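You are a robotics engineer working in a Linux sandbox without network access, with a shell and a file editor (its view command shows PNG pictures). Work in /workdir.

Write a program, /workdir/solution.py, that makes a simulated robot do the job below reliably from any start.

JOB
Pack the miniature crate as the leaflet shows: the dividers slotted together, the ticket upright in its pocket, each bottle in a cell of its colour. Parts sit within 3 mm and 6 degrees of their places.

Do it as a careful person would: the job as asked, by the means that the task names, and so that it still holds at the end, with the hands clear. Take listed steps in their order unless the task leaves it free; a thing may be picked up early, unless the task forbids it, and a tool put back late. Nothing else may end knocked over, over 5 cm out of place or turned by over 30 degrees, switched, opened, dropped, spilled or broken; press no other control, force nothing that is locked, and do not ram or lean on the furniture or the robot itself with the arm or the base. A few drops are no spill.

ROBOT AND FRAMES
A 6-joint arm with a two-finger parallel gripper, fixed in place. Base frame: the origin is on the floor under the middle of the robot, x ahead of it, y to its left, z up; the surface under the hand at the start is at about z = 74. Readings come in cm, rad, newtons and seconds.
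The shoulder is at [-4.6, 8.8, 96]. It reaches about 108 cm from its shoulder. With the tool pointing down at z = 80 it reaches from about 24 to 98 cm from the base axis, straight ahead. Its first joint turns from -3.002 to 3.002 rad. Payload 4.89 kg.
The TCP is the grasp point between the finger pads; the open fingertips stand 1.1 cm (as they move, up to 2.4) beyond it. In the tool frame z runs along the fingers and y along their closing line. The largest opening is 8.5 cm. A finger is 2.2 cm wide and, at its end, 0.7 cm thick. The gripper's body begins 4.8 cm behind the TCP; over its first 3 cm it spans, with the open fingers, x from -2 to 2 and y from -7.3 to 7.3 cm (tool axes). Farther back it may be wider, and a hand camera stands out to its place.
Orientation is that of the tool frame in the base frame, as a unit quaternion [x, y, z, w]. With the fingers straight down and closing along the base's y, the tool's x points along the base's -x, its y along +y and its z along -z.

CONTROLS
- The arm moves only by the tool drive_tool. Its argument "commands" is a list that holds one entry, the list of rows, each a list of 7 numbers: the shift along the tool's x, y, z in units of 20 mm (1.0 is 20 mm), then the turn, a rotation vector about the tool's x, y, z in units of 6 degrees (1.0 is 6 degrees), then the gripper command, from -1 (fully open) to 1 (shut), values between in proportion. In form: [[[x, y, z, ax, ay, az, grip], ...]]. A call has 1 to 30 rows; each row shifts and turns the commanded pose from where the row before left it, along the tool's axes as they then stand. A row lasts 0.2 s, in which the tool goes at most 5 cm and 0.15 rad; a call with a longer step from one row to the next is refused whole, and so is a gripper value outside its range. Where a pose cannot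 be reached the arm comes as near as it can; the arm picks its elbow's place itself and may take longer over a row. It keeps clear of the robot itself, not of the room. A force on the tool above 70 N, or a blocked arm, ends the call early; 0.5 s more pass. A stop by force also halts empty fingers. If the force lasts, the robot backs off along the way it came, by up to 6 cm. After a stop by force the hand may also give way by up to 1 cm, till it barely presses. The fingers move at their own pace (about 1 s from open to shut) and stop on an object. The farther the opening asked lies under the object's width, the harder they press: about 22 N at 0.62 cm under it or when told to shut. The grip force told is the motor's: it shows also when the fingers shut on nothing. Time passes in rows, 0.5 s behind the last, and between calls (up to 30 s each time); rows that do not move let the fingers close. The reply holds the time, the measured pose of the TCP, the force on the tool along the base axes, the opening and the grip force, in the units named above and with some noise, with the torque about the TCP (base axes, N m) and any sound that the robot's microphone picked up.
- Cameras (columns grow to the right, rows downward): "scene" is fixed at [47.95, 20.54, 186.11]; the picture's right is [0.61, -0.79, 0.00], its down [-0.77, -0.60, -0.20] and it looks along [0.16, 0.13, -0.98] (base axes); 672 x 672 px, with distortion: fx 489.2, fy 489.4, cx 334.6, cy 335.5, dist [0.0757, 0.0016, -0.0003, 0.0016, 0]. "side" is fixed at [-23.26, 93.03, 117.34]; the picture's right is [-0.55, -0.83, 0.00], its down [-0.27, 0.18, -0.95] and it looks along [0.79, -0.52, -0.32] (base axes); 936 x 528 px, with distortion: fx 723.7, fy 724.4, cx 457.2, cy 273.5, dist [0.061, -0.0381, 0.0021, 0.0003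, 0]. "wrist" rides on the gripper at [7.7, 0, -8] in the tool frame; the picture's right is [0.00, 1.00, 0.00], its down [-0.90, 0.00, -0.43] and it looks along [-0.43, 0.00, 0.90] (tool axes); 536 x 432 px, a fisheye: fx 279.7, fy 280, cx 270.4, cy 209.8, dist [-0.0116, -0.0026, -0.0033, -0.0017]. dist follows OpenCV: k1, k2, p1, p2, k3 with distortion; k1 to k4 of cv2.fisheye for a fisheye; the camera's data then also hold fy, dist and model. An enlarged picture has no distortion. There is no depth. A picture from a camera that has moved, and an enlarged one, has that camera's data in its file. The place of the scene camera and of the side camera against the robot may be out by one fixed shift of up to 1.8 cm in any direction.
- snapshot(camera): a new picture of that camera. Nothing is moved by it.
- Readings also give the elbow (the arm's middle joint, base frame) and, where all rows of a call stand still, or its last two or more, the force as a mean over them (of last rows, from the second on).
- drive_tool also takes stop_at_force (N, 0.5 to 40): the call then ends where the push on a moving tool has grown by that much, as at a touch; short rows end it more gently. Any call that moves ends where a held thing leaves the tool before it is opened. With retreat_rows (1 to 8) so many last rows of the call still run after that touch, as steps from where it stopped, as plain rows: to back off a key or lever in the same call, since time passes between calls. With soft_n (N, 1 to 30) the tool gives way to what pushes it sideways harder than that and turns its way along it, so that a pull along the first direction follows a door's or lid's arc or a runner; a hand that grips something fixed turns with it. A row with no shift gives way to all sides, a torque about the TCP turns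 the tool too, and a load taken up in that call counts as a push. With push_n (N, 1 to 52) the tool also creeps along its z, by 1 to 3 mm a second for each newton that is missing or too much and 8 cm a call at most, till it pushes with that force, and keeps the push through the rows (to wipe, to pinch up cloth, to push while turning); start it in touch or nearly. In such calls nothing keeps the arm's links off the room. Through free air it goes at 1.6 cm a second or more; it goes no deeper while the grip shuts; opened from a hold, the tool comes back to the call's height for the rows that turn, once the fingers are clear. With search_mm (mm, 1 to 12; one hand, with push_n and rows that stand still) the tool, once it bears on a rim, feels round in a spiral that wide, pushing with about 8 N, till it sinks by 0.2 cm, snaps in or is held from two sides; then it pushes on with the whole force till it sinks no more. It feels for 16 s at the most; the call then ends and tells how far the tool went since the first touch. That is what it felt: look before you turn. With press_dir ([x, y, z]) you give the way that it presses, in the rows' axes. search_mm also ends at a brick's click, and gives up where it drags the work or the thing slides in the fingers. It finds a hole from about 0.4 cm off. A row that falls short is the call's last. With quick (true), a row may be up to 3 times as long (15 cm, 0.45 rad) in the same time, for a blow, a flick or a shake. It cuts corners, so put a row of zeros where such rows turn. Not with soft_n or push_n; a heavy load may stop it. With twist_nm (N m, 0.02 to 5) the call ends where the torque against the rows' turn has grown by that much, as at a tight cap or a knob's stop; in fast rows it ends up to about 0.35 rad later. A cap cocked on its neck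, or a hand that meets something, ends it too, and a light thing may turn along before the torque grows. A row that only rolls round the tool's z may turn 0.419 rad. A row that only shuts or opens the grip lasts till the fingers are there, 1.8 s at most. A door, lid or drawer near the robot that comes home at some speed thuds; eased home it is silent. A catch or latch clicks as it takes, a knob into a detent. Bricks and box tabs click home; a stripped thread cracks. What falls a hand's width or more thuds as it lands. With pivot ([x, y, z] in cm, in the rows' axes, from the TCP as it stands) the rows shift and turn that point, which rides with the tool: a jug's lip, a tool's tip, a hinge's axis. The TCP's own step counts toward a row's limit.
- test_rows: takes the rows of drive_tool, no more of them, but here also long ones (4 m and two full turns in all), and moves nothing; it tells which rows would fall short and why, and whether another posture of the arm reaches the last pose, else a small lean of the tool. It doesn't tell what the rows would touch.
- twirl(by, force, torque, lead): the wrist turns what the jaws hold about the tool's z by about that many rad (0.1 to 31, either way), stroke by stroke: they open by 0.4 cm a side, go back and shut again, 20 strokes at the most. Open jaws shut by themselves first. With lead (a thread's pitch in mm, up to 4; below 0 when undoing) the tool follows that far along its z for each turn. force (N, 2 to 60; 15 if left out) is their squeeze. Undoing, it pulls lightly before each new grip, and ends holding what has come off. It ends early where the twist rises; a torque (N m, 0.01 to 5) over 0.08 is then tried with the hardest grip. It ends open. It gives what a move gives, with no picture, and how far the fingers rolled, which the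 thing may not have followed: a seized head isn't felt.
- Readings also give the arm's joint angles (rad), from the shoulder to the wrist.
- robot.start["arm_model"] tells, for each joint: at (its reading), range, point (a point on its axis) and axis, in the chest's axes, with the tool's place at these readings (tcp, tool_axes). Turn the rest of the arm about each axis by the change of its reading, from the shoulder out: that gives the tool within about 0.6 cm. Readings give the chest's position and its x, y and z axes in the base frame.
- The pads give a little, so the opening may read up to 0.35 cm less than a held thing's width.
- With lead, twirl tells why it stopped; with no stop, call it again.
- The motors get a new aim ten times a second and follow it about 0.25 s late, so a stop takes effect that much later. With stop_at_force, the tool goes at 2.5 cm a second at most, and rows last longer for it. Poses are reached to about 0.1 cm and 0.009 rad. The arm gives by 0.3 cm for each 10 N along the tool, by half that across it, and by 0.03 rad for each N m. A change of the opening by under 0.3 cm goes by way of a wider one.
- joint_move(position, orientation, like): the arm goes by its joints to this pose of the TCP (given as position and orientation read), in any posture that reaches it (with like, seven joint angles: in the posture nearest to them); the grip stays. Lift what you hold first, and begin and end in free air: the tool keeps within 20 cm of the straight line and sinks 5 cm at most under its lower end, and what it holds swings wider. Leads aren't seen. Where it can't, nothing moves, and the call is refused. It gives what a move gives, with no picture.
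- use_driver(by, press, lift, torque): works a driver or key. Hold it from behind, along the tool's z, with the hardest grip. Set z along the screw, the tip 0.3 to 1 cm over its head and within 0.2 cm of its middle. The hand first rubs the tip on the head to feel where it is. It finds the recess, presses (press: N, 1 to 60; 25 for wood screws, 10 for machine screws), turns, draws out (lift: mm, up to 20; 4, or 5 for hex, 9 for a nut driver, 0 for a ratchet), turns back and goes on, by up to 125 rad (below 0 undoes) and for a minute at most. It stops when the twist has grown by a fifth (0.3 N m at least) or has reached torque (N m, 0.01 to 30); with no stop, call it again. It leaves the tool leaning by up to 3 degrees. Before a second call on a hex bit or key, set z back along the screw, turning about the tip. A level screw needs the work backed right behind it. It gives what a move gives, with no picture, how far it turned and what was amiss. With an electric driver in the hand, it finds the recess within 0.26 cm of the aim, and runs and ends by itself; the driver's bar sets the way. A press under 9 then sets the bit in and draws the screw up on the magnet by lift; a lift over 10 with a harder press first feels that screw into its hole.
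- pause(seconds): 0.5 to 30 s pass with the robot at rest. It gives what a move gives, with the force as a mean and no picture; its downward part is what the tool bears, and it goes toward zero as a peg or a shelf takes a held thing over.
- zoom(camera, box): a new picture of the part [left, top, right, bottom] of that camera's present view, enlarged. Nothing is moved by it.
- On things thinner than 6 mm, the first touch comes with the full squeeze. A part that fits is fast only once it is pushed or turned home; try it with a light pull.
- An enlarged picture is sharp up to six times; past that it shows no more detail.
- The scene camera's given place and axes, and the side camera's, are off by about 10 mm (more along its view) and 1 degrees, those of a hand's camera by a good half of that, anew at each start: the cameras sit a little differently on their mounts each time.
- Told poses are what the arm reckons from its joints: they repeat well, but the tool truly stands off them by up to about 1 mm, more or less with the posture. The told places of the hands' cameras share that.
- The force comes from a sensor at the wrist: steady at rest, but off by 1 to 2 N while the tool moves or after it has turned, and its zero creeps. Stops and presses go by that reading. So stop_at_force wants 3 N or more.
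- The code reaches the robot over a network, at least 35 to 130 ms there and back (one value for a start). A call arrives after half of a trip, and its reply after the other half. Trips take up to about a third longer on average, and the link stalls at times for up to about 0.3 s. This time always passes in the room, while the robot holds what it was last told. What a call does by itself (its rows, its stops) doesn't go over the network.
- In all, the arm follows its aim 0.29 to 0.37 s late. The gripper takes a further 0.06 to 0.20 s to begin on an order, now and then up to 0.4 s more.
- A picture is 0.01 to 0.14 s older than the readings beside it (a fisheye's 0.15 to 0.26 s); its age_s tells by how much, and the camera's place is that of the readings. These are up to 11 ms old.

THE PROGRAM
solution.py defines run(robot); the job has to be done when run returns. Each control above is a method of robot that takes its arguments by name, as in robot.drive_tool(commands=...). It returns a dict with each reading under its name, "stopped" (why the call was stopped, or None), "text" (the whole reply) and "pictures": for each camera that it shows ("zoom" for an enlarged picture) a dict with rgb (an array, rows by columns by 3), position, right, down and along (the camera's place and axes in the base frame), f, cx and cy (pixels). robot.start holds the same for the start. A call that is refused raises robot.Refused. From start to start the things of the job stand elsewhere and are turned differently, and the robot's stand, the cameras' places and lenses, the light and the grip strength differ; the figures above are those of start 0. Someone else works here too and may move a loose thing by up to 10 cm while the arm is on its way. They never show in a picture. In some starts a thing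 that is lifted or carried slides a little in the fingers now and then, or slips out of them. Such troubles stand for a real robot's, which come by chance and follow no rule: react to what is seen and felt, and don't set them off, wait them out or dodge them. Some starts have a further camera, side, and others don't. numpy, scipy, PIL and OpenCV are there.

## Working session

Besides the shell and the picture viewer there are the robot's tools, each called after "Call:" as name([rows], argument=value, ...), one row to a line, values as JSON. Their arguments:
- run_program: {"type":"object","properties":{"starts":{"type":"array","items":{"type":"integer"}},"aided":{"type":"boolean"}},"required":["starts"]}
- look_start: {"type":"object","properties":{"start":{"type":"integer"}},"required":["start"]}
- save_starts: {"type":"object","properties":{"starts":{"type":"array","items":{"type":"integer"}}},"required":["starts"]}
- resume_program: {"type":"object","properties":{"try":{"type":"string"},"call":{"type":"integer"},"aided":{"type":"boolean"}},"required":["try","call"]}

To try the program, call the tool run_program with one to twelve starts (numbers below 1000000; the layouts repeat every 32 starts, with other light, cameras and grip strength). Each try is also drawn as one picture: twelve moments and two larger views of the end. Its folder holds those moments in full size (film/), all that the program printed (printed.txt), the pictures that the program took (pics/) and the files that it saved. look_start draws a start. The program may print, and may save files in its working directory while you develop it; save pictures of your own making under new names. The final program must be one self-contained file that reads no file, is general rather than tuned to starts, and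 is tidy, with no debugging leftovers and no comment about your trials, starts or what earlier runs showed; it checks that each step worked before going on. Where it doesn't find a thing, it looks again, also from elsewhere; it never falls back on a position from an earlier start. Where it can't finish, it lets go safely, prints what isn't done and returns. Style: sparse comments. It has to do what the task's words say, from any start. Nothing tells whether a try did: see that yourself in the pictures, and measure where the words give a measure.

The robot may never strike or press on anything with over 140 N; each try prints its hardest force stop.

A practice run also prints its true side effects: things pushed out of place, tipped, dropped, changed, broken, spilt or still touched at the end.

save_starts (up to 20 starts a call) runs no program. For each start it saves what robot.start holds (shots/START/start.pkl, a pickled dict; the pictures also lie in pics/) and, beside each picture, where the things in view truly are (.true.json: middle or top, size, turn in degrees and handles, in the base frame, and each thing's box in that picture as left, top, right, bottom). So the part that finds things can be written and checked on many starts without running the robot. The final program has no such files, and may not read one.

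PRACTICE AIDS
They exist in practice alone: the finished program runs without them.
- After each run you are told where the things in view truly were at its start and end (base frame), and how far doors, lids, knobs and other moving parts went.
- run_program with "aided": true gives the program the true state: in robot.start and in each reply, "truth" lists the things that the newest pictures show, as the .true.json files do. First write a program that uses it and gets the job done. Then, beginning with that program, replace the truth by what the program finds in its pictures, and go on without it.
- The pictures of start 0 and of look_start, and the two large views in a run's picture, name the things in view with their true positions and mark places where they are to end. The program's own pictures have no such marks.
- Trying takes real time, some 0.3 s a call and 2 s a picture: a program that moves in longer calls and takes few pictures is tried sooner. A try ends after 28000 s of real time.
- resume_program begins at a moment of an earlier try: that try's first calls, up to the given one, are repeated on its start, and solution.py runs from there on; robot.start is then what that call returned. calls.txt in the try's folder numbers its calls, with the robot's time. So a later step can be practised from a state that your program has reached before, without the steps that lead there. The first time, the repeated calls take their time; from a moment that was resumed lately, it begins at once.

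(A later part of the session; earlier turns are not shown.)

```bash
cd /workdir/dev; sed -n 1,420p p5_job.py
```

```text
# Handling

class Hands(Bench):
    def take(self, thing, grip, opening, width):
        """From above the thing: straddles it, grips it and checks that it is as wide as it should be."""
        arm, grasp = self.arm, thing.pose * grip
        above = self.kin.eased(grasp.shifted(3.6 * UP))
        if np.linalg.norm(turn_of(arm.aim.R.T @ above.R)) > 0.35 or flat_distance(arm.aim.p, above.p) > 2.5:
            self.travel(above, rest=0)
        arm.opening = opening
        arm.move(above, step=2.5, rest=1)
        blocked = arm.move(grasp, step=0.5, touch=6) and arm.pose.p[2] > grasp.p[2] + 0.3
        if blocked or abs(arm.fingers(0) - width) > 0.12 + 0.1 * width:
            arm.fingers(opening)
            arm.move(above, step=1.5)
            raise Mishap(f"the fingers missed the {thing.name}")
        self.hold(thing, arm.pose.inverse() * thing.pose, 0.35 * width)

    def hold(self, thing, held, least_width):
        self.load, self.held, self.source = thing, held, thing.pose
        self.arm.least_width = least_width

    def bring(self, pose, **options):
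        """Moves the held thing to a pose."""
        return self.arm.move(pose * self.held.inverse(), **options)

    def gap(self, seat):
        return (self.arm.pose * self.held).p[2] - seat.p[2]

    def let_go(self, opening, way=UP):
        self.load.pose = self.arm.pose * self.held
        self.load = self.held = None
        self.arm.fingers(opening)
        self.arm.move(self.kin.eased(self.arm.aim.shifted(4 * way)), step=1.5, free=False)

    def lower_onto(self, pose):
        """Carries the held thing to a pose and lowers it till it bears on what is there."""
        self.travel(pose * self.held.inverse(), rest=0)
        self.bring(pose.shifted(3 * UP), step=1.5)
        self.bring(pose.shifted(-1.2 * UP), step=0.2, touch=5)

    def passable(self, poses, opening, obstacles, margin=0.2):
        """Whether the hand can come down to the first of the poses and go through them all."""
        poses = [*poses[::-1], *(self.kin.eased(poses[0].shifted(rise * UP)) for rise in (2, 4, 7))]
        return self.kin.reaches(*poses) and all(self.room(pose, opening, obstacles) > margin for pose in poses)

    def free_place(self, opening, *choices):
        """A pose for the held thing, from the first choice of poses that fits a bare spot of the table with room for the hand."""
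        self.arm.move(self.aloft(self.arm.aim), step=1.5)
        view, obstacles = self.look("scene"), self.obstacles()
        spots = sorted(self.front(box(span(-24, 24, 3), span(-21, 9, 3), (0,))), key=lambda spot: flat_distance(spot, self.front([0, -15, 0])))
        roll = self.kin.solve(self.arm.aim)[1]
        for poses, margin, spot in itertools.product(choices, (4.0, 2.0), spots):
            options = [pose.shifted(spot) for pose in poses]
            for pose in sorted(options, key=lambda pose: abs(self.kin.solve(pose * self.held.inverse())[1] - roll)):
                hand, shadow = pose * self.held.inverse(), pose(self.load.skin[::3]) * [1, 1, 0]
                if (view.share("table", shadow + TABLE * UP) > 0.95 and cdist(shadow, obstacles * [1, 1, 0]).min() > margin
                        and self.passable([hand], opening, obstacles, 0.25 * margin)):
                    return pose
        raise Trouble("there is no free place on the table")

    def set_down(self, *choices):
        thing, opening = self.load, self.arm.width + 1.4
        place = self.free_place(opening, *choices)
        self.lower_onto(place)
        self.let_go(opening, -self.arm.aim.R[:, 2])
        thing.pose = place

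    def put_back(self):
        thing = self.load
        self.lower_onto(self.source)
        self.let_go(self.arm.width + 0.9)
        thing.pose = self.source

    def note_drop(self):
        if isinstance(self.load, Part):
            self.load.pose = (self.arm.pose * self.held).at(TABLE + 6)
        else:
            self.dropped = self.load
        self.load = self.held = None


STEEP, FLAT = 0.6, 0.99


def edge_grip(x, depth, flip, lean):
    """A grip across a plate's thickness, in its frame, with the fingertips that deep below the top edge."""
    R = tool(flip, lean)
    return Pose(np.array([x, 0, 1.1 * abs(np.sin(lean)) - depth]) - fingertip(0) * R[:, 2], R)


def flat_pose(plate, middle, yaw):
    """A plate lying flat, its top edge towards yaw."""
    return Pose(middle, rot((yaw + np.pi / 2) * UP) @ rot([np.pi / 2, 0, 0])) * Pose(-plate.middle)


class Fallen(Hands):
    """Gets a plate that leans or lies back into the fingers. Where a finger fits under its top edge it is hooked
    there; a flat one is first laid over a ledge, and one that allows neither is pushed to where it does."""

    def locate_plate(self, part):
        plate = part.plate
        self.tag = 'fallen'

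        def known():
            wood = [self.rack(RACK)] + [other.pose(other.plate.corners) for other in self.parts if other is not part]
            return [bottle.pose(BOTTLE_HULL) for bottle in self.bottles] + wood * (plate is not TICKET)

        sightings = (find_patch(view, stray_map(view, plate, known() + [self.leaflet(LEAFLET_SKIN)]), self.crate, 5)
                     for view in self.lookouts())
        for attempt, centre in enumerate(itertools.chain([part.pose(plate.middle)], sightings)):
            views = []
            for yaw in self.rack.yaw + 0.3 + 0.6 * attempt + np.arange(4 * (centre is not None)) * np.pi / 2:
                if self.view_from(at_height(centre, TABLE + 26) - 13.5 * heading(yaw), yaw, 0.1):
                    views.append(self.look(points=at_height(centre, TABLE) + lathe([(0, 14), (7, 14)])))
                    self.notice_bottles(views[-1])
            if len(views) < 2:
                continue
            if flat_distance(centre, self.rack.p) < 20 and not self.refit_rack(views):
                self.locate_rack()
                self.refit_rack(views)
            pose = find_plate(views, plate, centre, known())
            if pose:
                dbg('NOTE found', plate.name, self.rack.inverse()(pose(plate.middle)).round(1), 'slope', np.degrees(np.arcsin(pose.R[2, 2])).round(), 'roll', pose.R[2, 0].round(2))
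                self.log_truth(plate.name, pose(plate.middle))
                part.pose = pose
                self.refit_rack(views, [pose(plate.corners)])
                return
        raise Trouble(f"the {part.name} was not found")

    def plan_hook(self, plate, pose, obstacles):
        """How far the plate has to be raised, the opening, the grip and the hand's way: under the top edge,
        then up until shutting the fingers lays the plate along the pads."""
        end = plate.length / 2 - 1.2
        raised = lambda angle: pose * Pose(plate.foot, rot([-angle, 0, 0])) * Pose(-plate.foot)
        options = itertools.product(np.radians([0, 15, 30, 38, 45, 52]), (0, -end, end), (0, -0.3, 0.3), (2.1, 1.6), (0, np.pi))
        for rise, x, lean, depth, flip in sorted(options, key=lambda o: o[0] + 0.1 * abs(o[1]) + abs(o[2]) - 0.5 * o[3]):
            R = raised(rise).R
            if R[2, 2] < 0.5 or R[2, 1] < -0.1:
                continue
            opening = max(1.5, 0.5 + (0.8 + depth * np.sin(rise)) / np.cos(rise))
            grip, play = edge_grip(x, depth, flip, lean), (opening - plate.thickness) / 2
            way = [Pose(pose.p, R) * grip.shifted([0, play - 0.5, back]) for back in (depth + 1.5, 1.5, 0)]
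            for angle in np.linspace(0, max(0, rise - play / plate.height), 4) if rise else ():
                way.append(Pose(raised(angle).p, R) * grip.shifted([0, play, 0]))
            if self.passable(way, opening, obstacles):
                dbg('hook plan rise', np.degrees(rise).round(), 'x', x, 'lean', lean, 'depth', depth, 'opening', round(opening, 1))
                return rise + abs(lean) - depth, opening, grip, way
        return None

    def hook(self, part, edge):
        """Takes the plate by its top edge or its foot, given as a pose in the plate's frame; False if there is no room."""
        arm, plate = self.arm, part.plate
        plan = self.plan_hook(plate, part.pose * edge, self.obstacles(part))
        if not plan:
            return False
        _, opening, grip, way = plan
        dbg('NOTE hook')
        self.travel(way[0], rest=0)
        arm.opening = opening
        arm.move(way[0], step=1.5, rest=3)
        if not arm.move(way[2], step=0.4, touch=6):
            arm.move(*way[2:], step=0.4, touch=8)
            if 0.4 * plate.thickness < arm.fingers(0) < plate.thickness + 0.2:
                self.hold(part, (edge * grip).inverse(), 0.35 * plate.thickness)
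                return True
            arm.fingers(opening)
        arm.move(arm.aim * Pose([0, 0, -3.5]), step=1.0)
        raise Mishap(f"the fingers missed the fallen {part.name}")

    def lay_down(self):
        """Lays the held plate on the table, as flat as the grip allows."""
        dbg('NOTE lay down')
        tilted = Pose(np.zeros(3), rot([np.pi / 2 + 0.8 * (self.held.R[2, 2] > 0.5), 0, 0]))
        self.set_down([standing(0, 0, 0.15, yaw) * tilted for yaw in self.crate.yaw + np.arange(12) * np.pi / 6])

    def pinches(self, plate, pose, obstacles):
        """The grips across a low plate's narrow way, at the very fingertips, that the hand has room for."""
        crosswise = plate.length < plate.height
        if pose.R[2, 1] < (0.7 if crosswise else FLAT):
            return {}
        along = np.array([0, 0, 1.0] if crosswise else [0.2 * plate.length, 0, 0])
        middle = plate.middle + [0, fingertip(plate.narrow) - plate.thickness / 2, 0]
        grips = [Pose(middle + side * along, rot([-np.pi / 2, 0, 0]) @ tool(flip + crosswise * np.pi / 2))
                 for side, flip in itertools.product((0, 1, -1), (0, np.pi))]
        return {i: grip for i, grip in enumerate(grips)
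                if self.passable([(pose * grip).shifted(0.3 * UP)], plate.narrow + 0.9, obstacles, 0.1)}

    def ledges(self, plate, obstacles):
        """Poses in which the plate lies firmly on the rack, the crate or the plates in them, its top edge jutting out."""
        for (base, half), side in itertools.product([(self.rack, RACK_HALF), (self.rack, (SHORT.length / 2, RACK_HALF[1])),
                                                     (self.rack, (LONG.length / 2, RACK_HALF[1])), (self.crate, CRATE_HALF)], range(4)):
            edge = base * standing(0, 0, 0, side * np.pi / 2)
            for along in (0, 2, -2, 4, -4, 6, -6, 8, -8)[:9 if base is self.rack and side % 2 == 0 else 1]:
                middle = edge([half[side % 2] + 2.0 - plate.height / 2, along, 0])
                out, aside, z = Pose(middle, edge.R).inverse()(obstacles).T
                beyond = np.maximum(abs(out) - plate.height / 2, abs(aside) - plate.length / 2)
                top = z[beyond < 0.4].max(initial=0)
                bearing_points = np.float32(np.c_[out, aside][(beyond < -0.15) & (z > top - 0.12)])
                foot = bearing_points[bearing_points[:, 0] < 0.9 - plate.height / 2, 1]
                if (len(foot) and foot.min() < -1 and foot.max() > 1
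                        and cv2.pointPolygonTest(cv2.convexHull(bearing_points), (0, 0), True) > 0.45):
                    yield flat_pose(plate, middle + (top + plate.thickness / 2) * UP, edge.yaw)

    def lay_on_ledge(self, part):
        arm, plate, obstacles = self.arm, part.plate, self.obstacles(part)
        grips = self.pinches(plate, part.pose, obstacles)
        if not grips:
            return False
        options = []
        for ledge in self.ledges(plate, obstacles):
            shared = grips.keys() & self.pinches(plate, ledge, obstacles).keys()
            plan = shared and self.plan_hook(plate, ledge, obstacles)
            if plan:
                options.append((plan[0], grips[min(shared)], ledge))
        if not options:
            raise Trouble(f"there is no ledge from which to take the fallen {part.name}")
        _, grip, ledge = min(options, key=lambda option: option[0])
        dbg('NOTE pinch; ledge', self.rack.inverse()(ledge(plate.middle)).round(1), self.crate.inverse()(ledge(plate.middle)).round(1))
        grasp, opening = part.pose * grip, plate.narrow + 0.9
        self.travel(grasp, rest=0)
        arm.opening = opening
        arm.move(grasp.shifted(1.2 * UP), step=1.5, rest=3)
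        if arm.move(grasp.shifted(-0.6 * UP), step=0.15, touch=6):
            arm.move(arm.aim.shifted((fingertip(plate.narrow) - fingertip(opening) - 0.06) * UP), rest=1, free=False)
        if arm.fingers(plate.narrow - 0.7) < plate.narrow - 0.35:
            arm.fingers(opening)
            raise Mishap(f"the fingers missed the fallen {part.name}")
        self.hold(part, arm.pose.inverse() * part.pose, plate.narrow - 0.45)
        arm.move(arm.aim.shifted(UP), step=0.4, free=False)
        self.lower_onto(ledge)
        self.let_go(opening)
        return True

    def strokes(self, plate, pose):
        """Pushes of the shut fingertips, against the end of a leaning plate or on the face of a flat one:
        where they start, how far they go and where the plate ends."""
        lowest = pose(plate.corners)[:, 2].min()
        if pose.R[2, 1] < FLAT:
            for length, side in itertools.product((2, 3.3, 4.3, 5.4, 16), (1, -1)):
                way = side * unit(at_height(pose.R[:, 0], 0))
                spot = pose(plate.middle - 0.14 * plate.height * np.sign(pose.R[2, 2]) * UP) - (plate.length / 2 + 1.9) * way
                yield at_height(spot, max(lowest + 0.3, spot[2] - 0.7)), (length + 0.55) * way, pose.shifted(length * way)
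        ways = [heading(pose.yaw + turn) for turn in np.arange(16) * np.pi / 8] if pose.R[2, 1] > 0.96 else []
        flat = flat_pose(plate, at_height(pose(plate.middle), lowest + 0.2), bearing(pose.R[:, 2]))
        for length, way in itertools.product((2.5, 4, 6, 9, 12, 16), sorted(ways, key=lambda way: way @ (pose.p - self.kin.foot))):
            if way @ pose.R[:, 1] > -0.02:
                yield pose(plate.middle), length * way, flat.shifted(length * way)

    def plan_shove(self, plate, pose, obstacles):
        """The shortest stroke after which the plate can be taken, or else a long one that gets it clear."""
        higher = obstacles[obstacles[:, 2] > pose(plate.corners)[:, 2].min() + 0.4]
        gap = lambda there: cdist(there(plate.skin[::2]), higher).min()
        takeable = lambda end: self.plan_hook(plate, end, obstacles) if end.R[2, 2] > STEEP else self.pinches(plate, end, obstacles)
        for far, (spot, stroke, end) in itertools.product((False, True), self.strokes(plate, pose)):
            length = np.linalg.norm(stroke)
            if (length > 15) == far and (far or takeable(end)):
                shares = span(0, 1, 2.0 / length)
                if min(gap(pose.shifted(share * stroke)) for share in shares) < min(0.5, gap(pose) - 0.3):
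                    continue
                for yaw in pose.yaw + np.array([1, -1, 0, 2]) * np.pi / 2:
                    tips = [spot + share * stroke for share in shares]
                    R = max((self.kin.eased(Pose(tip + 3 * UP, tool(yaw))).R for tip in tips), key=lambda R: R[2, 2])
                    way = [Pose(tip - fingertip(0) * R[:, 2], R) for tip in tips]
                    if self.passable([at.shifted(0.8 * UP) for at in way], 0, obstacles, 0.1):
                        return way, end
        return None

    def shove(self, part):
        arm, plan = self.arm, self.plan_shove(part.plate, part.pose, self.obstacles(part))
        if not plan:
            raise Trouble(f"the fallen {part.name} cannot be taken")
        way, end = plan
        on_face = flat_distance(way[0]([0, 0, fingertip(0)]), part.pose(part.plate.middle)) < 1
        dbg('NOTE shove on_face', on_face, (way[-1].p - way[0].p).round(1))
        self.travel(way[0], rest=0)
        arm.opening = 0
        arm.move(way[0].shifted(2.5 * UP), step=1.0, rest=3)
        if arm.move(way[0].shifted(-0.6 * UP * on_face), step=0.25, touch=6) and not on_face:
            arm.move(arm.aim.shifted(0.15 * UP), rest=1)
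        arm.move(arm.aim.shifted(way[-1].p - way[0].p), step=0.4, rest=2, **({"push": 4} if on_face else {"touch": 8}))
        arm.move(self.kin.eased(arm.aim.shifted(4 * UP)), step=1.0)
        part.pose = end


class Plates(Fallen):
    def plate_grips(self, plate):
        """Grips on the top edge in the plate's frame, each with a cost that is least for the firmest."""
        depths = (2.1,) if plate is TICKET else (3.0, 2.2, 1.5)
        for lean in np.radians([0, -10, 10, -20, 20, -30, -40, -50]):
            for depth, flip in itertools.product(depths, (0, np.pi)):
                slant = (depth - 1.1 * abs(np.sin(lean))) * np.tan(lean) * (0.5 if plate is LONG else 1)
                x = np.cos(flip) * (1.55 if plate is TICKET else slant)
                yield abs(lean) + 0.1 * (lean > 0) - 0.15 * depth, edge_grip(x, depth, flip, lean)

    def plan_plate(self, part):
        """The best grip and seat (a divider fits either way round) that are within reach and clear of all else."""
        obstacles = self.obstacles(part)
        seats = [part.seat] if part.plate is TICKET and part.place == "rack" else [part.seat, part.seat * HALF_TURN]
        roll = self.kin.solve(self.arm.aim)[1]
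        options = []
        for (cost, grip), seat, tilt in itertools.product(self.plate_grips(part.plate), seats, (0, 0.07, -0.07, 0.14, -0.14, 0.24, -0.24)):
            tilted = Pose([0, 0, -1], rot([tilt, 0, 0])) * Pose([0, 0, 1]) * grip
            a, b = part.pose * tilted, self.crate * seat * grip
            if self.kin.reaches(a, a.shifted(1.5 * UP), b, b.shifted(9 * UP)):
                turns = abs(self.kin.solve(a)[1] - self.kin.solve(b)[1]) + 0.5 * abs(self.kin.solve(a)[1] - roll)
                options.append((cost + 8 * abs(tilt) + 0.03 * turns, grip, tilted, seat))
        for _, grip, tilted, seat in sorted(options, key=lambda option: option[0]):
            if min(self.room(part.pose * tilted, 2.0, obstacles), self.room(self.crate * seat * grip, 1.2, obstacles)) > 0.12:
                dbg('plan', part.name, grip.p.round(2), 'lean', np.degrees(np.arccos(-grip.R[2, 2])).round(), 'tilt', turn_of(grip.R.T @ tilted.R).round(2))
                return grip, tilted, seat
        raise Trouble(f"the {part.name} is out of reach")

    def see_standing(self, part):
        """Looks at a plate from above and corrects its pose; tells whether it stands there."""
        plate = part.plate
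        self.arm.opening = 6.0
        self.travel(part.pose * self.plan_plate(part)[1])
        self.tag = plate.name + ' hover'
        view = self.look(points=part.pose(plate.corners * [1 + 3.5 / plate.length, 15, 1]))
        showing = plate.upper(plate.height - (RACK_TOP - RACK_FLOOR) * (plate is TICKET))
        fit = Fit([view], showing, part.pose, np.array([1.0, 0.6, 0.03, 0.02, 0, 0.04]), (1.0, 0.8, 0.6, 0.3, 0.15), in_sight)
        dbg('plate', plate.name, np.round(fit.shift, 3), round(fit.support, 2), np.round(fit.pose.p, 2), np.degrees(fit.pose.yaw))
        self.log_truth(plate.name, fit.pose([0, 0, -plate.height / 2]))
        if fit.support > 0.55:
            part.pose = standing(*fit.pose([0, 0, -plate.height + 1])[:2], part.pose.p[2], fit.pose.yaw)
        return fit.support > 0.55

    def pick_plate(self, part):
        """Takes the plate, wherever it is, and returns the way round in which it is to sit in the crate."""
        if self.load and self.held.R[2, 2] < -0.5:
            return self.regrip(part)
        if self.load:
            self.lay_down()
        if part.place == "rack" and not self.see_standing(part):
            self.locate_rack()
            if not self.see_standing(part):
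                part.place = "loose"
        for _ in range(8 * (part.place == "loose")):
            self.locate_plate(part)
            if part.pose.R[2, 2] > 0.997:
                break
            if self.hook(part, Pose(np.zeros(3))):
                return self.regrip(part)
            if self.lay_on_ledge(part):
                continue
            if self.hook(part, part.plate.upturned):
                self.lay_down()
            else:
                self.shove(part)
        if part.pose.R[2, 2] <= 0.997:
            raise Mishap(f"the {part.name} stays out of reach")
        grip, tilted, seat = self.plan_plate(part)
        part.place = "loose"
        self.take(part, tilted, 2.0, part.plate.thickness)
        self.held = grip.inverse()
        self.arm.move(self.kin.eased(self.arm.aim.shifted(2.0 * UP)), step=0.7, free=False)
        return seat

    def regrip(self, part):
        """Stands the held plate on the table between the loosened fingers, which levels it, and grips it anew."""
        arm, plate = self.arm, part.plate
        place = self.free_place(1.0, [standing(0, 0, plate.height, yaw) for yaw in self.crate.yaw + np.arange(8) * np.pi / 4])
        self.lower_onto(place)
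        dbg('NOTE regrip', round(self.gap(place), 2))
        part.pose = place
        grip, _, seat = self.plan_plate(part)
        if (place * grip).R[:, 1] @ arm.pose.R[:, 1] < 0:
            part.pose = place * HALF_TURN
        self.load = self.held = None
        arm.fingers(plate.thickness + 0.45)
        arm.move(part.pose * grip, step=0.5, rest=2)
        if arm.fingers(0) < 0.4 * plate.thickness:
            raise Mishap(f"the fingers lost the {part.name}")
        self.hold(part, grip.inverse(), 0.35 * plate.thickness)
        return seat

    def check_held_plate(self, seat, slack):
        """One picture of the held plate and the crate together, so that the camera's errors cancel."""
        plate = self.load.plate
        pose = self.aloft(seat * self.held.inverse())
        eye = pose(HAND_CAMERA)
        end = min(((pose * self.held)([side * plate.length / 2, 0, -plate.height]) for side in (-1, 1)), key=lambda p: flat_distance(p, eye))
        backdrop = eye + (end - eye) * (TABLE + 3.4 - eye[2]) / (end[2] - eye[2])
        wanted = np.clip(self.crate.inverse()(eye + seat.p - backdrop)[:2], 3 - CRATE_HALF, CRATE_HALF - 3)
        self.travel(pose.shifted((self.crate([*wanted, 0]) - eye) * [1, 1, 0]))
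        expected = self.arm.pose * self.held
        self.tag = plate.name + ' check'
        view = self.look(points=np.r_[self.crate(CRATE * [1.1, 1.15, 1]), expected(plate.corners * [1.1, 1, 0.5])])
        wood = [part.pose(part.plate.corners) for part in self.parts if part.place == "crate" and plate is not TICKET]
        fit = Fit([view], plate.upper(plate.height), expected, np.array([slack, 0.05, 0.2, 0.01, 0.003, 0.01]),
                  (4 * slack, 0.3, 0.15, 0.1), lambda view, pose, points, tint: ~hidden(view, points, wood))
        dbg('held', plate.name, fit.shift.round(3), round(fit.support, 2))
        self.log_truth(plate.name, fit.pose([0, 0, -plate.height / 2]))
        if fit.support > 0.5:
            self.held = self.held.nudged(fit.shift * [1, 1, 0, 1, 0, 1])
        self.refit_crate(view, [fit.pose(plate.corners)])

    def feel(self, seat, zero):
        """The force on the held plate in the seat's axes, and its moment about the middle of the lower edge."""
        force, torque = np.split(self.arm.wrench - zero, 2)
        middle = (self.arm.pose * self.held)([0, 0, -self.load.plate.height])
        return force @ seat.R, (torque + np.cross(self.arm.pose.p - middle, force)) @ seat.R[:, 1]

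    def feel_way_in(self, seat, top, mouth, inside):
        """Lowers the plate in small steps, giving way wherever it catches. top, mouth and inside are heights over the
        seat: where it is free, where it can first catch, and where it is guided. Returns the corrected seat or None."""
        arm, plate, height = self.arm, self.load.plate, mouth + 0.5
        self.bring(seat.shifted(top * UP), step=1.5, rest=2)
        if self.bring(seat.shifted(height * UP), step=0.14, touch=3):
            height = self.gap(seat) + 0.5
        self.bring(seat.shifted(height * UP), rest=3, free=False)
        zero, offset, catches, guesses = arm.wrench, np.zeros(3), 0, 0
        while height > inside:
            height -= 0.14
            self.bring(seat * Pose(offset + height * UP), rest=2, free=False)
            force, moment = self.feel(seat, zero)
            dbg('   feel', round(height, 2), offset.round(2), force.round(1), round(moment, 1), (seat.inverse() * arm.pose * self.held).p.round(2))
```

```bash
cd /workdir/dev; sed -n 420,490p p5_job.py; cat p6_job.py
```

```text
            dbg('   feel', round(height, 2), offset.round(2), force.round(1), round(moment, 1), (seat.inverse() * arm.pose * self.held).p.round(2))
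            if force[2] < 2.4:
                if np.linalg.norm(force) < 0.8:
                    arm.trust_reading()
                    zero = 0.7 * zero + 0.3 * arm.wrench
                offset[:2] += 0.025 * np.sign(force[:2]) * np.maximum(abs(force[:2]) - 0.8, 0)
                continue
            catches += 1
            if catches > 10 or abs(offset).max() > 0.7:
                return None
            height = self.gap(seat) + 0.28
            self.bring(seat * Pose(offset + height * UP), rest=1, free=False)
            cue = np.array([force[0] + moment / (plate.length / 2) * (plate is not TICKET), force[1]]) / force[2]
            if (abs(cue) > (0.5, 0.4)).any():
                offset[:2] += 0.09 * np.sign(cue) * (abs(cue) > (0.5, 0.4))
            else:
                guesses += 1
                side = np.sign(moment + 1e-3) if guesses == 1 else -side
                offset[int(plate is not TICKET)] = side * 0.13 * ((guesses + 1) // 2)
            self.bring(seat * Pose(offset + height * UP), rest=1)
        return seat * Pose(offset)

    def insert_plate(self, seat):
        """Tells whether the held plate went home."""
        plate = self.load.plate
        if plate is TICKET:
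            outward, below_rim = -self.crate.R[:, 1], RIM - POCKET_FLOOR - 0.3
            past_rim = seat.shifted(0.3 * outward + below_rim * UP)
            self.bring(past_rim.shifted(3.5 * UP), step=1.5, rest=1)
            if self.bring(past_rim, step=0.25, touch=4):
                return False
            seat = self.feel_way_in(seat.shifted(0.04 * outward), below_rim, POCKET_TOP - POCKET_FLOOR, 1.3)
        else:
            mouth = (RIM if plate is LONG else GRID_TOP - 0.2) - FLOOR
            seat = self.feel_way_in(seat, mouth + 3.0, mouth, RIM - FLOOR - 0.9)
        for force in (6, 14) if seat else ():
            self.bring(seat.shifted(-0.15 * UP), step=0.3, touch=force)
            dbg('gap', self.gap(seat))
            if self.gap(seat) < 0.8:
                break
        return bool(seat) and self.gap(seat) < (1.2 if plate is TICKET else 2.5)

    def seated(self, part, view):
        seat, plate = self.crate * part.seat, part.plate
        cover = [bottle.pose(BOTTLE_HULL) for bottle in self.packed.values()]
        top_edge = lambda view, pose, points, tint: (pose.inverse()(points)[:, 2] > -0.1) & ~hidden(view, points, cover)
        fit = Fit([view], plate.upper(0.5), seat, np.array([0.1, 0.15, 0.3, 0, 0.04, 0.01]), (0.4, 0.2, 0.1), top_edge)
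        strip = fit.pose(box(span(0.3, plate.length - 0.3) - plate.length / 2, (0,), (-0.5,)))
        shows = view.share(plate.tint, strip)
        dbg('seated', part.name, fit.shift.round(3), round(fit.support, 2), round(shows, 2))
        self.log_truth(part.name, seat([0, 0, -part.plate.height / 2]))
        return shows > 0.7 and fit.support > 0.3 and abs(fit.shift[2]) < 0.35 and abs(fit.shift[4]) < 0.05

    def fit_plate(self, part):
        slack = 0.15 if part.place == "rack" else 0.3
        seat = self.pick_plate(part)
        self.check_held_plate(self.crate * seat, slack)
        if not self.insert_plate(self.crate * seat):
            raise Mishap(f"the {part.name} does not enter")
        self.let_go(1.2)
        self.tag = part.name + ' placed'
        if not any(self.seated(part, self.look_into_crate(turn)) for turn in (0, 1, 2)):
            raise Mishap(f"the {part.name} is not seated")
        part.pose, part.place = self.crate * part.seat, "crate"


class Bottles(Hands):
    def cap_grip(self, yaw, lean):
        R = tool(yaw, lean)
        return Pose(np.array([0, 0, BOTTLE_H - 1.1]) - (fingertip(2 * CAP_R) - 1.0) * R[:, 2], R)

    def best_grip(self, foot, leans, opening, obstacles):
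        """The cap grip on a bottle standing here that is in reach, has room and needs the least lean and turn."""
        roll, options = self.kin.solve(self.arm.aim)[1], []
        for lean, yaw in itertools.product(leans, self.crate.yaw + np.arange(24) * np.pi / 12):
            grip = self.cap_grip(yaw, lean)
            pose = Pose(foot) * grip
            if self.kin.reaches(pose, pose.shifted(3 * UP)):
                options.append((abs(lean) + 0.15 * (lean > 0) + 0.04 * abs(self.kin.solve(pose)[1] - roll), lean, grip))
        best = (np.inf, None, None)
        for cost, lean, grip in sorted(options, key=lambda option: option[0]):
            if cost < best[0]:
                pose = Pose(foot) * grip
                room = min(self.room(self.kin.eased(pose.shifted(rise * UP)), opening, obstacles) for rise in (0, 5))
                if room > 0.05:
                    best = min(best, (cost + 0.5 * max(0, 1 - room) ** 2, lean, grip), key=lambda option: option[0])
        return best[1:]

    def choose_bottle(self, colour):
        wanted = lambda: [bottle for bottle in self.bottles if bottle.colour == colour]
        if not wanted():
            self.survey()
        if not wanted():
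            for view in self.lookouts():
                self.notice_bottles(view)
                if wanted():
                    break
            else:
                raise Trouble(f"no {colour} bottle was found")
        return min(wanted(), key=lambda bottle: flat_distance(bottle.middle, self.crate.p) + 30 * bottle.failures)

    def grip_for(self, bottle, opening=3.6):
        leans = np.radians([0, -8, 8, -16, 16, -24, 24, -32, -40, -46, -52])
        lean, grip = self.best_grip(bottle.pose.p, leans, opening, self.obstacles(bottle))
        if not grip:
            raise Mishap(f"no grip on the {bottle.name} is within reach")
        return lean, grip

    def sight_bottle(self, bottle):
        """Goes above a bottle and finds its exact pose."""
        for _ in range(3):
            expected, upright = bottle.middle, bottle.upright
            if upright:
                self.arm.opening = 6.0
                self.travel(self.aloft(Pose(bottle.pose.p) * self.grip_for(bottle)[1]).shifted(2.5 * UP))
            else:
                self.view_from(expected + 23 * UP, bearing(expected - self.kin.foot) + np.arange(4) * np.pi / 2, -0.2)
            self.tag = 'bottle hover'
            view = self.look(points=at_height(expected, TABLE) + lathe([(0, 9), (10, 7)]))
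            if bottle not in self.notice_bottles(view):
                if bottle in self.bottles:
                    self.bottles.remove(bottle)
                self.notice_bottles(self.look())
                raise Mishap(f"the {bottle.name} is not where it was")
            if flat_distance(bottle.middle, expected) < 2 and bottle.upright == upright:
                break
        sigma = np.array([1, 1, 0, 0, 0, 0] if bottle.upright else [0, 1, 1, 0.2, 0, 0])
        fit = Fit([view], bottle.pieces, bottle.pose, sigma, (0.6, 0.3, 0.15), bottle_edges)
        dbg('fit', round(bottle.score, 2), np.round(fit.shift, 2), round(fit.support, 2), 'moved', (fit.pose([0, 0, 4.9]) - expected).round(1))
        self.log_truth(bottle.colour, fit.pose([0, 0, 4.9]))
        bottle.pose = fit.pose

    def stand_up(self, bottle):
        """Grips a fallen bottle by its body, aslant, and stands it on a free spot, or else lays it where that can be done."""
        obstacles, yaw = self.obstacles(bottle), bearing(bottle.pose.R[:, 2])
        for opening, slant, flip in itertools.product((5.2, 4.3), np.radians([45, 52, 38, 30, 15, 0, -15, -30, -45]), (0, 1)):
            R = tool(yaw + flip * np.pi, slant if flip else -slant)
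            depth = min(1.3, (BOTTLE_R - 0.3 - 1.1 * abs(np.sin(slant))) / np.cos(slant))
            grasp = Pose(bottle.pose([0, 0, 4.3]) - (fingertip(2 * BOTTLE_R) - depth) * R[:, 2], R)
            if self.passable([grasp], opening, obstacles, 0.1):
                break
        else:
            raise Mishap(f"the fallen {bottle.name} cannot be gripped")
        dbg('NOTE stand up', np.degrees(slant), flip, opening)
        self.take(bottle, bottle.pose.inverse() * grasp, opening, 2 * BOTTLE_R)
        yaws = self.crate.yaw + np.arange(12) * np.pi / 6
        upright = [standing(0, 0, 0, yaw) for yaw in yaws if slant > 0.5]
        self.set_down(upright, [lying(BOTTLE_R * UP, yaw) for yaw in yaws])

    def clear_crate(self, bottle):
        """Looks for a dropped bottle on and in the crate and, if it is there, takes it to the table."""
        self.tag = 'stray'
        view = self.look_into_crate()
        caps = [packed.pose(CAP) for packed in self.packed.values()]
        on_top = [found.pose for found in find_bottles(view, TABLE + GRID_TOP) if not found.upright and found.colour == bottle.colour
                  and self.over_crate(found.middle) and not hidden(view, found.pose([[0, 0, CAP_FOOT + 1]]), caps)[0]]
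        empty = [Pose(self.crate(foot)) for cell, foot in enumerate(CELLS) if cell not in self.packed]
        inside = [pose for pose in empty if cap_shows(view, pose)]
        dbg('NOTE strays', len(on_top), len(inside))
        if on_top:
            bottle.pose = on_top[0]
            self.stand_up(bottle)
        elif inside:
            bottle.pose = inside[0]
            self.take(bottle, self.grip_for(bottle, 2.7)[1], 2.7, 2 * CAP_R)
            self.set_down([standing(0, 0, 0, yaw) for yaw in np.arange(12) * np.pi / 6])

    def lower_into_cell(self, seat):
        """Tells whether the held bottle went in."""
        self.travel(seat * self.held.inverse(), rest=0)
        for offset in ((0, 0), (0.3, 0), (-0.3, 0), (0, 0.3), (0, -0.3)):
            aim = seat.shifted(self.crate.R[:, :2] @ offset)
            self.bring(aim.shifted((GRID_TOP + 1.6) * UP), step=1.5, rest=2)
            if not self.bring(aim.shifted(4.6 * UP), step=0.25, touch=5):
                self.bring(aim.shifted(-0.15 * UP), step=0.45, touch=6)
            dbg('gap', self.gap(seat))
            if self.gap(seat) < 2.0:
                return True
        return False

    def upright_bottle(self, colour):
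        """A bottle of that colour, seen standing just now."""
        if self.load:
            self.put_back()
        if self.dropped:
            self.clear_crate(self.dropped)
            self.dropped = None
            self.survey()
        bottle = self.choose_bottle(colour)
        bottle.failures += 1
        for _ in range(4):
            self.sight_bottle(bottle)
            if bottle.upright:
                return bottle
            self.stand_up(bottle)
        raise Mishap(f"the {bottle.name} does not stay standing")

    def fill_cell(self, cell, colour):
        arm, bottle = self.arm, self.upright_bottle(colour)
        lean, grip = self.grip_for(bottle)
        foot = self.crate(CELLS[cell])
        _, placing = self.best_grip(foot, [lean], 2.7, self.obstacles(bottle))
        if not placing:
            raise Mishap("the hand has no room at the cell")
        self.take(bottle, grip, 3.6, 2 * CAP_R)
        if not self.lower_into_cell(standing(*foot, bearing(placing.R[:, 1]) - bearing(grip.R[:, 1]))):
            raise Mishap(f"the {bottle.name} does not enter its cell")
        self.dropped = bottle
        self.let_go(2.7)
        bottle.pose = Pose(foot)
        arm.opening = 6.0
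        arm.move(self.kin.eased(arm.aim.shifted(3 * UP)), rest=2)
        self.tag = 'bottle placed'
        if not (cap_shows(self.look(points=self.crate(CRATE * [1.1, 1.2, 1.8])), bottle.pose)
                or any(cap_shows(self.look_into_crate(turn), bottle.pose) for turn in (0, 1))):
            raise Mishap(f"the {bottle.name} is not in its cell")
        self.log_truth(bottle.colour, bottle.middle)
        self.dropped = None
        self.bottles.remove(bottle)
        self.packed[cell] = bottle


class Job(Plates, Bottles):
    def insist(self, step, *things):
        """Makes attempts at a step until one ends without a mishap."""
        for attempt in range(10):
            try:
                if attempt:
                    self.arm.move(self.aloft(self.arm.aim), step=1.5)
                return step(*things)
            except Mishap as mishap:
                print(f"Trying again: {mishap}.")
                dbg('MISHAP', mishap, 'call', self.robot.calls)
                if isinstance(mishap, Slipped):
                    self.note_drop()
        raise Trouble("too many attempts went wrong")

    def audit(self):
        """Looks the crate over and strikes off what is not in its place any more."""
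        self.tag = 'audit'
        views, ticket = [self.look_into_crate(turn) for turn in (0, 1, 2)], self.parts[-1]
        self.packed = {cell: bottle for cell, bottle in self.packed.items() if any(cap_shows(view, bottle.pose) for view in views)}
        if not any(self.seated(ticket, view) for view in views):
            ticket.place = "loose"

    def undone(self):
        names = [f"the {part.name}" for part in self.parts if part.place != "crate"]
        return names + [f"the bottle in row {cell // 4 + 1}, place {cell % 4 + 1}" for cell in range(12) if cell not in self.packed]

    def pack(self):
        self.insist(self.locate_crate)
        plan = self.insist(self.read_plan)
        self.insist(self.locate_rack)
        self.insist(self.survey)
        for _ in range(2):
            for part in self.parts:
                if part.place != "crate":
                    self.insist(self.fit_plate, part)
            for cell, colour in enumerate(plan):
                if cell not in self.packed:
                    self.insist(self.fill_cell, cell, colour)
            self.insist(self.audit)
            if not self.undone():
                return

    def withdraw(self):
        """Puts down whatever is still held and takes the hand up and away."""
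        if self.load:
            self.put_back()
        self.arm.move(self.aloft(self.arm.aim), step=1.5)
        self.arm.opening = FULL_OPEN
        self.travel(self.home)


#D
class Counted:
    def __init__(self, robot):
        self.inner, self.calls, self.last = robot, 0, robot.start
        self.start, self.Refused = robot.start, robot.Refused

    def __getattr__(self, name):
        def call(**options):
            self.calls += 1
            self.last = getattr(self.inner, name)(**options)
            return self.last
        return call
#E


def run(robot):
    #D
    robot = Counted(robot)
    #E
    job = Job(robot)
    for step in (job.pack, lambda: job.insist(job.withdraw)):
        try:
            step()
        except Exception as problem:
            print(f"Stopped: {problem}.")
            #D
            import traceback
            dbg(traceback.format_exc())
            #E
    print(f"Not in place: {', '.join(job.undone())}." if job.undone() else "The crate is packed.")
```

```bash
cd /workdir/dev; cat p4_bench.py
```

```text
# Looking about, and moving among what has been seen

class Bench:
    def __init__(self, robot):
        self.robot = robot
        self.arm = Arm(robot)
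        self.kin, self.home = self.arm.kin, self.arm.pose
        self.lenses = {name: View(robot.start["pictures"][name]) for name in ("scene", "wrist")}
        self.mount = self.arm.pose.inverse() * self.lenses["wrist"].told
        self.error = {name: np.zeros(6) for name in self.lenses}
        self.table = {}
        self.crate = self.rack = self.leaflet = None
        self.parts = [Part(LONG, 5, 0, PITCH / 2), Part(LONG, 4, 0, -PITCH / 2), Part(SHORT, 3, 0, 0, np.pi / 2),
                      Part(SHORT, 2, PITCH, 0, np.pi / 2), Part(SHORT, 1, -PITCH, 0, np.pi / 2), Part(TICKET, 0, 0, POCKET_Y)]
        self.bottles = []
        self.packed = {}
        self.load = self.held = self.source = self.dropped = None

    def camera(self, name):
        view = self.lenses[name]
        if name == "wrist":
            view.told = self.arm.pose * self.mount
        return view.corrected(self.error[name])

    def look(self, name="wrist", points=None, box=None):
        """A picture, enlarged to the given points or box if there are any."""
        if points is not None:
            pixels = self.camera(name).project(points)
            box = np.r_[pixels.min(0) - 6, pixels.max(0) + 6]
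        if box is None:
            picture = self.robot.snapshot(camera=name)["pictures"][name]
        else:
            size = np.array(self.lenses[name].rgb.shape[1::-1])
            half = np.maximum((np.array(box[2:]) - box[:2]) / 2, size[0] / 12)
            middle = np.clip((np.array(box[2:]) + box[:2]) / 2, 20, size - 20)
            box = np.r_[np.maximum(middle - half, 0), np.minimum(middle + half, size)]
            picture = self.robot.zoom(camera=name, box=[int(v) for v in box])["pictures"]["zoom"]
        table = self.table.get(name)
        if table is None and self.crate:
            table = self.table[name] = table_colour(View(picture), self.crate.p, 13, 30)
        if table is None:
            table = table_colour(View(picture), self.arm.pose.p, 0, 45)
        if table is None:
            raise Mishap("the table is not in view")
        #D
        self.log_picture(name, picture, table)
        #E
        view = Picture(picture, table, self.error[name])
        view.hand = [self.arm.pose(piece) for piece in hand_pieces(self.arm.width)[:8]] if name == "wrist" else []
        return view

    #D
    def log_picture(self, name, picture, table):
        import pickle
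        self.count = getattr(self, 'count', 0) + 1
        self.truth = self.robot.last.get('truth')
        pr = lambda p: None if p is None else (p.p, p.R)
        meta = dict(name=name, pic={k: v for k, v in picture.items()}, table=table, error=self.error[name].copy(),
                    tool=(self.arm.pose.p, self.arm.pose.R), width=self.arm.width, truth=self.truth, tag=getattr(self, 'tag', ''),
                    crate=pr(self.crate), rack=pr(self.rack), leaflet=pr(self.leaflet), held=pr(self.held), call=self.robot.calls,
                    parts=[(p.place, pr(p.pose)) for p in self.parts], bottles=[(b.colour, pr(b.pose)) for b in self.bottles], packed={k: b.colour for k, b in self.packed.items()})
        meta['pic']['rgb'] = None
        meta['sum'] = int(picture['rgb'].astype(np.int64).sum())
        pickle.dump(meta, open('meta_%03d.pkl' % self.count, 'wb'))
        dbg('  pic', self.count, name, meta['tag'], 'call', self.robot.calls)

    def log_truth(self, word, near):
        things = self.truth.get('things') if isinstance(self.truth, dict) else self.truth
        for t in things or []:
            if word in t['name'] and np.linalg.norm(np.array(t['centre']) - near) < 2:
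                dbg('    truth', t['name'], t['centre'], 'off', np.round(np.array(t['centre']) - near, 2), 'yaw', t['yaw'], 'tilt', t['tilt'])
    #E

    def obstacles(self, without=None):
        things = [thing for thing in [*self.parts, *self.bottles, *self.packed.values()]
                  if thing.pose and thing is not without and thing is not self.load]
        fixed = [(self.crate, CRATE_SKIN), (self.rack, RACK_SKIN), (self.leaflet, LEAFLET_SKIN)]
        return np.concatenate([np.zeros((0, 3))] + [thing.pose(thing.skin) for thing in things]
                              + [pose(skin) for pose, skin in fixed if pose])

    def room(self, pose, opening, obstacles):
        return min(clearance(pose, opening, obstacles), self.kin.wrist_clearance(pose, obstacles))

    def shortfall(self, pose):
        """How much higher the hand and its load have to be to pass over standing bottles."""
        lack = HAND_HEIGHT - pose(np.concatenate(hand_pieces(self.arm.opening)))[:, 2].min()
        if self.load:
            lack = max(lack, CARRY_HEIGHT - (pose * self.held)(self.load.skin)[:, 2].min())
        return max(0.0, lack)

    def aloft(self, pose):
        for _ in range(2):
            pose = pose.shifted(self.shortfall(self.kin.eased(pose)) * UP)
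        return self.kin.eased(pose)

    def travel(self, goal, rest=2):
        """Up and across, round the leaflet if need be, to the goal or to carrying height above it."""
        arm, obstacles = self.arm, self.obstacles()
        start, end = self.aloft(arm.aim), self.aloft(goal)
        dip = max(self.shortfall(pose) for pose in arm.path([end], 4.0, start))
        start, end = (self.kin.eased(pose.shifted(dip * UP)) for pose in (start, end))
        routes = [[end]]
        for back in (6, 14, 24):
            a, b = (pose.shifted(back * unit(at_height(self.kin.foot - pose.p, 0))) for pose in (start, end))
            routes += [[a, end], [b, end], [a, b, end]]
        room = lambda legs: min(self.room(pose, arm.opening, obstacles) for pose in arm.path(legs, 4.0, start))
        legs = next((legs for legs in routes if room(legs) > 0.9), None) or max(routes, key=room)
        dbg('route', routes.index(legs), round(room(legs), 2))
        if room(legs) < min(0.2, self.room(start, arm.opening, obstacles) - 0.2) or not self.kin.reaches(end, spare=0):
            raise Blocked("there is no free way for the hand")
        legs = [start] * int(start.p[2] > arm.aim.p[2] + 0.2) + legs
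        arm.move(*legs, step=3.0 if self.load else 4.5, rest=rest)

    def view_from(self, eye, yaws, lean=0.0):
        """Brings the hand camera to a point, facing the yaw that takes the least turn; tells whether it got there."""
        poses = [self.kin.eased(Pose(eye - tool(yaw, lean) @ HAND_CAMERA, tool(yaw, lean))) for yaw in np.atleast_1d(yaws)]
        roll = self.kin.solve(self.arm.aim)[1]
        self.arm.opening = FULL_OPEN
        for pose in sorted(poses, key=lambda pose: abs(self.kin.solve(pose)[1] - roll)):
            with contextlib.suppress(Blocked):
                self.travel(pose)
                return True
        return False

    def lookouts(self):
        """Pictures of the table from both cameras, with the arm in one place after another."""
        yield self.look("scene")
        home = bearing((self.crate or self.arm.pose).p - self.kin.foot)
        for radius, turn in ((42, -0.9), (62, -0.6), (42, -0.2), (66, -0.2), (62, 0.2), (62, 0.55), (42, 0.8)):
            if self.view_from(at_height(self.kin.foot + radius * heading(home + turn), TABLE + 40), home + turn):
                yield self.look("scene")
                yield self.look("wrist")

    def locate_crate(self):
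        self.tag = 'crate'
        for view in self.lookouts():
            crate = find_crate(view, self.kin.foot + [35, 0, 0], 110)
            if crate:
                self.crate = crate if crate.R[:, 1] @ crate.p > 0 else crate * HALF_TURN
                if self.calibrate(view):
                    return
                self.crate, self.table, self.error["wrist"] = None, {}, np.zeros(6)
        raise Trouble("the crate was not found")

    def calibrate(self, first):
        """Finds the crate's exact place and how the cameras truly sit, from several views of its rim."""
        rough, flat = self.crate, np.array([3, 3, 0, 0, 0, 0.2])
        self.view_from(rough([0, -3, 32]), rough.yaw + np.pi / 2)
        view = self.look()
        crate = find_crate(view, rough.p, 25)
        if not crate:
            return False
        crate = standing(*crate.p, rough.yaw + wrap(crate.yaw - rough.yaw, np.pi))
        self.crate = Fit([view], [(CRATE, "dark")], crate, flat, (1.5, 0.8, 0.5), crate_edges).pose
        views = []
        for turn, rise, aside in ((0, 27, 0), (0, 18, -7), (0, 18, 7), (1, 18, 0), (-1, 18, 0)):
            yaw = self.crate.yaw + np.pi / 2 * (1 + turn)
            self.view_from(self.crate([aside, 0, RIM + rise]) - heading(yaw) * (CRATE_HALF[1 - abs(turn)] - 2.8), yaw)
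            views.append(self.look(points=self.crate(CRATE[1::2] * [1.2, 1.25, 1])))
            fit = Fit(views, [(CRATE, "dark")], self.crate, flat, (1.5, 0.8, 0.4, 0.2, 0.12), crate_edges,
                      np.array([0.5, 0.5, 1.0, 0.01, 0.01, 0.01]), self.error["wrist"])
            self.crate, self.error["wrist"] = fit.pose, fit.error
            dbg('calib', np.round(self.crate.p, 3), np.degrees(self.crate.yaw), np.round(fit.error, 4).tolist(), fit.support)
        if fit.support < 0.6:
            return False
        self.front = self.crate
        dbg('pocket', views[0].corrected(fit.error).share("table", self.crate(POCKET_LIP)))
        if views[0].corrected(fit.error).share("table", self.crate(POCKET_LIP)) > 0.7:
            self.crate = self.crate * HALF_TURN
        if not first.hand:
            mine = Fit([first], [(CRATE, "dark")], rough, flat, (1.2, 0.8)).pose
            turn = rot(wrap(self.crate.yaw - mine.yaw, np.pi) * UP)
            error = first.told.inverse() * Pose(self.crate.p, turn) * Pose(-mine.p) * first.told
            self.error["scene"] = np.r_[error.p, turn_of(error.R)]
            dbg('scene error', self.error['scene'].round(3))
        return True

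    def read_plan(self):
        self.tag = 'leaflet'
        for x, y, z, lean in ((4, 7, 31, 0.15), (14, 5, 30, 0.2), (-8, 5, 30, 0.2), (0, -6, 26, 0.6), (25, -20, 36, 0.6), (-25, -20, 36, 0.6)):
            self.view_from(self.front([x, y, z]), self.front.yaw + np.pi / 2, lean)
            for name in ("wrist", "scene"):
                for patch in colourful_patch(self.look(name)):
                    reading = read_leaflet(self.look(name, box=patch), self.crate)
                    if reading and all(reading[0].count(colour) == 4 for colour in COLOURS):
                        plan, self.leaflet = reading
                        dbg('plan', plan, (self.front.inverse() * self.leaflet).p.round(1), np.degrees(self.leaflet.yaw))
                        return plan
        raise Trouble("the leaflet could not be read")

    def locate_rack(self):
        self.tag = 'rack'
        racked = [part for part in self.parts if part.place == "rack"]
        for view in self.lookouts():
            centre = find_patch(view, view.mask("wood"), self.crate, 20)
            if centre is not None:
                yaw = bearing(centre - self.kin.foot)
                self.view_from(at_height(centre, TABLE + 30) - heading(yaw) * 9, yaw)
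                rack = find_rack(self.look(points=at_height(centre, TABLE) + lathe([(0, 18), (7, 18)])), centre, racked)
                if rack:
                    return self.set_rack(rack)
        raise Trouble("the rack was not found")

    def set_rack(self, rack):
        self.rack = rack
        for part in self.parts:
            if part.place == "rack":
                part.pose = rack * part.slot

    def refit_rack(self, views, cover=()):
        """Corrects the rack's pose, and tells whether it is where it was thought to be."""
        plates = [*cover, *(part.pose(part.plate.corners) for part in self.parts if part.place == "rack")]
        fit = Fit(views, [(RACK, "wood")], self.rack, np.array([0.5, 0.5, 0, 0, 0, 0.05]), (0.55, 0.3, 0.15, 0.1),
                  lambda view, pose, points, tint: ~hidden(view, points, plates))
        dbg('rack refit', fit.shift.round(2), round(fit.support, 2))
        if fit.support > 0.35:
            self.set_rack(fit.pose)
        return fit.support > 0.35

    def over_crate(self, point, margin=0.0):
        return (abs(self.crate.inverse()(point)[:2]) < CRATE_HALF + margin).all()

    def notice_bottles(self, view):
        """Brings the list of loose bottles up to date with a picture, and returns those that it shows."""
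        seen = []
        for found in find_bottles(view, TABLE):
            if self.over_crate(found.middle) or cdist(self.leaflet(LEAFLET_SKIN), [found.middle]).min() < 1.5:
                continue
            known = [bottle for bottle in self.bottles if bottle.colour == found.colour and bottle not in seen
                     and flat_distance(bottle.middle, found.middle) < 3]
            if known:
                known[0].pose = found.pose
            else:
                self.bottles.append(found)
            seen.append(known[0] if known else found)
        for bottle in [bottle for bottle in self.bottles if bottle not in seen]:
            if view.share("table", bottle.pose(lathe([(z, 0.6) for z in (6.5, 8, 9.5)], 6))) > 0.8:
                self.bottles.remove(bottle)
        dbg('bottles seen', len(seen), 'known', len(self.bottles), 'packed', len(self.packed))
        return seen

    def survey(self):
        self.tag = 'survey'
        self.notice_bottles(self.look("scene", points=self.front(box((-30, 58), (-26, 36), (0, 10)))))

    def refit_crate(self, view, cover=()):
        keep = lambda view, pose, points, tint: crate_edges(view, pose, points, tint) & ~hidden(view, points, cover)
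        fit = Fit([view], [(CRATE, "dark")], self.crate, np.array([0.2, 0.2, 0, 0, 0, 0.02]), (0.4, 0.2, 0.12), keep)
        dbg('crate refit', fit.shift.round(3), round(fit.support, 2), len(fit.marks))
        if fit.support > 0.5:
            self.crate = fit.pose

    def look_into_crate(self, turn=0):
        """A picture from above; with a turn, one from a little aside."""
        eye = self.crate(5 * heading(0.8 + 2 * turn) * bool(turn) + (RIM + 20) * UP)
        self.view_from(eye, self.crate.yaw + np.arange(4) * np.pi / 2, -0.2)
        view = self.look(points=self.crate(CRATE * [1.2, 1.3, 1.8]))
        self.refit_crate(view, [bottle.pose(BOTTLE_HULL) for bottle in self.packed.values()])
        return view
```

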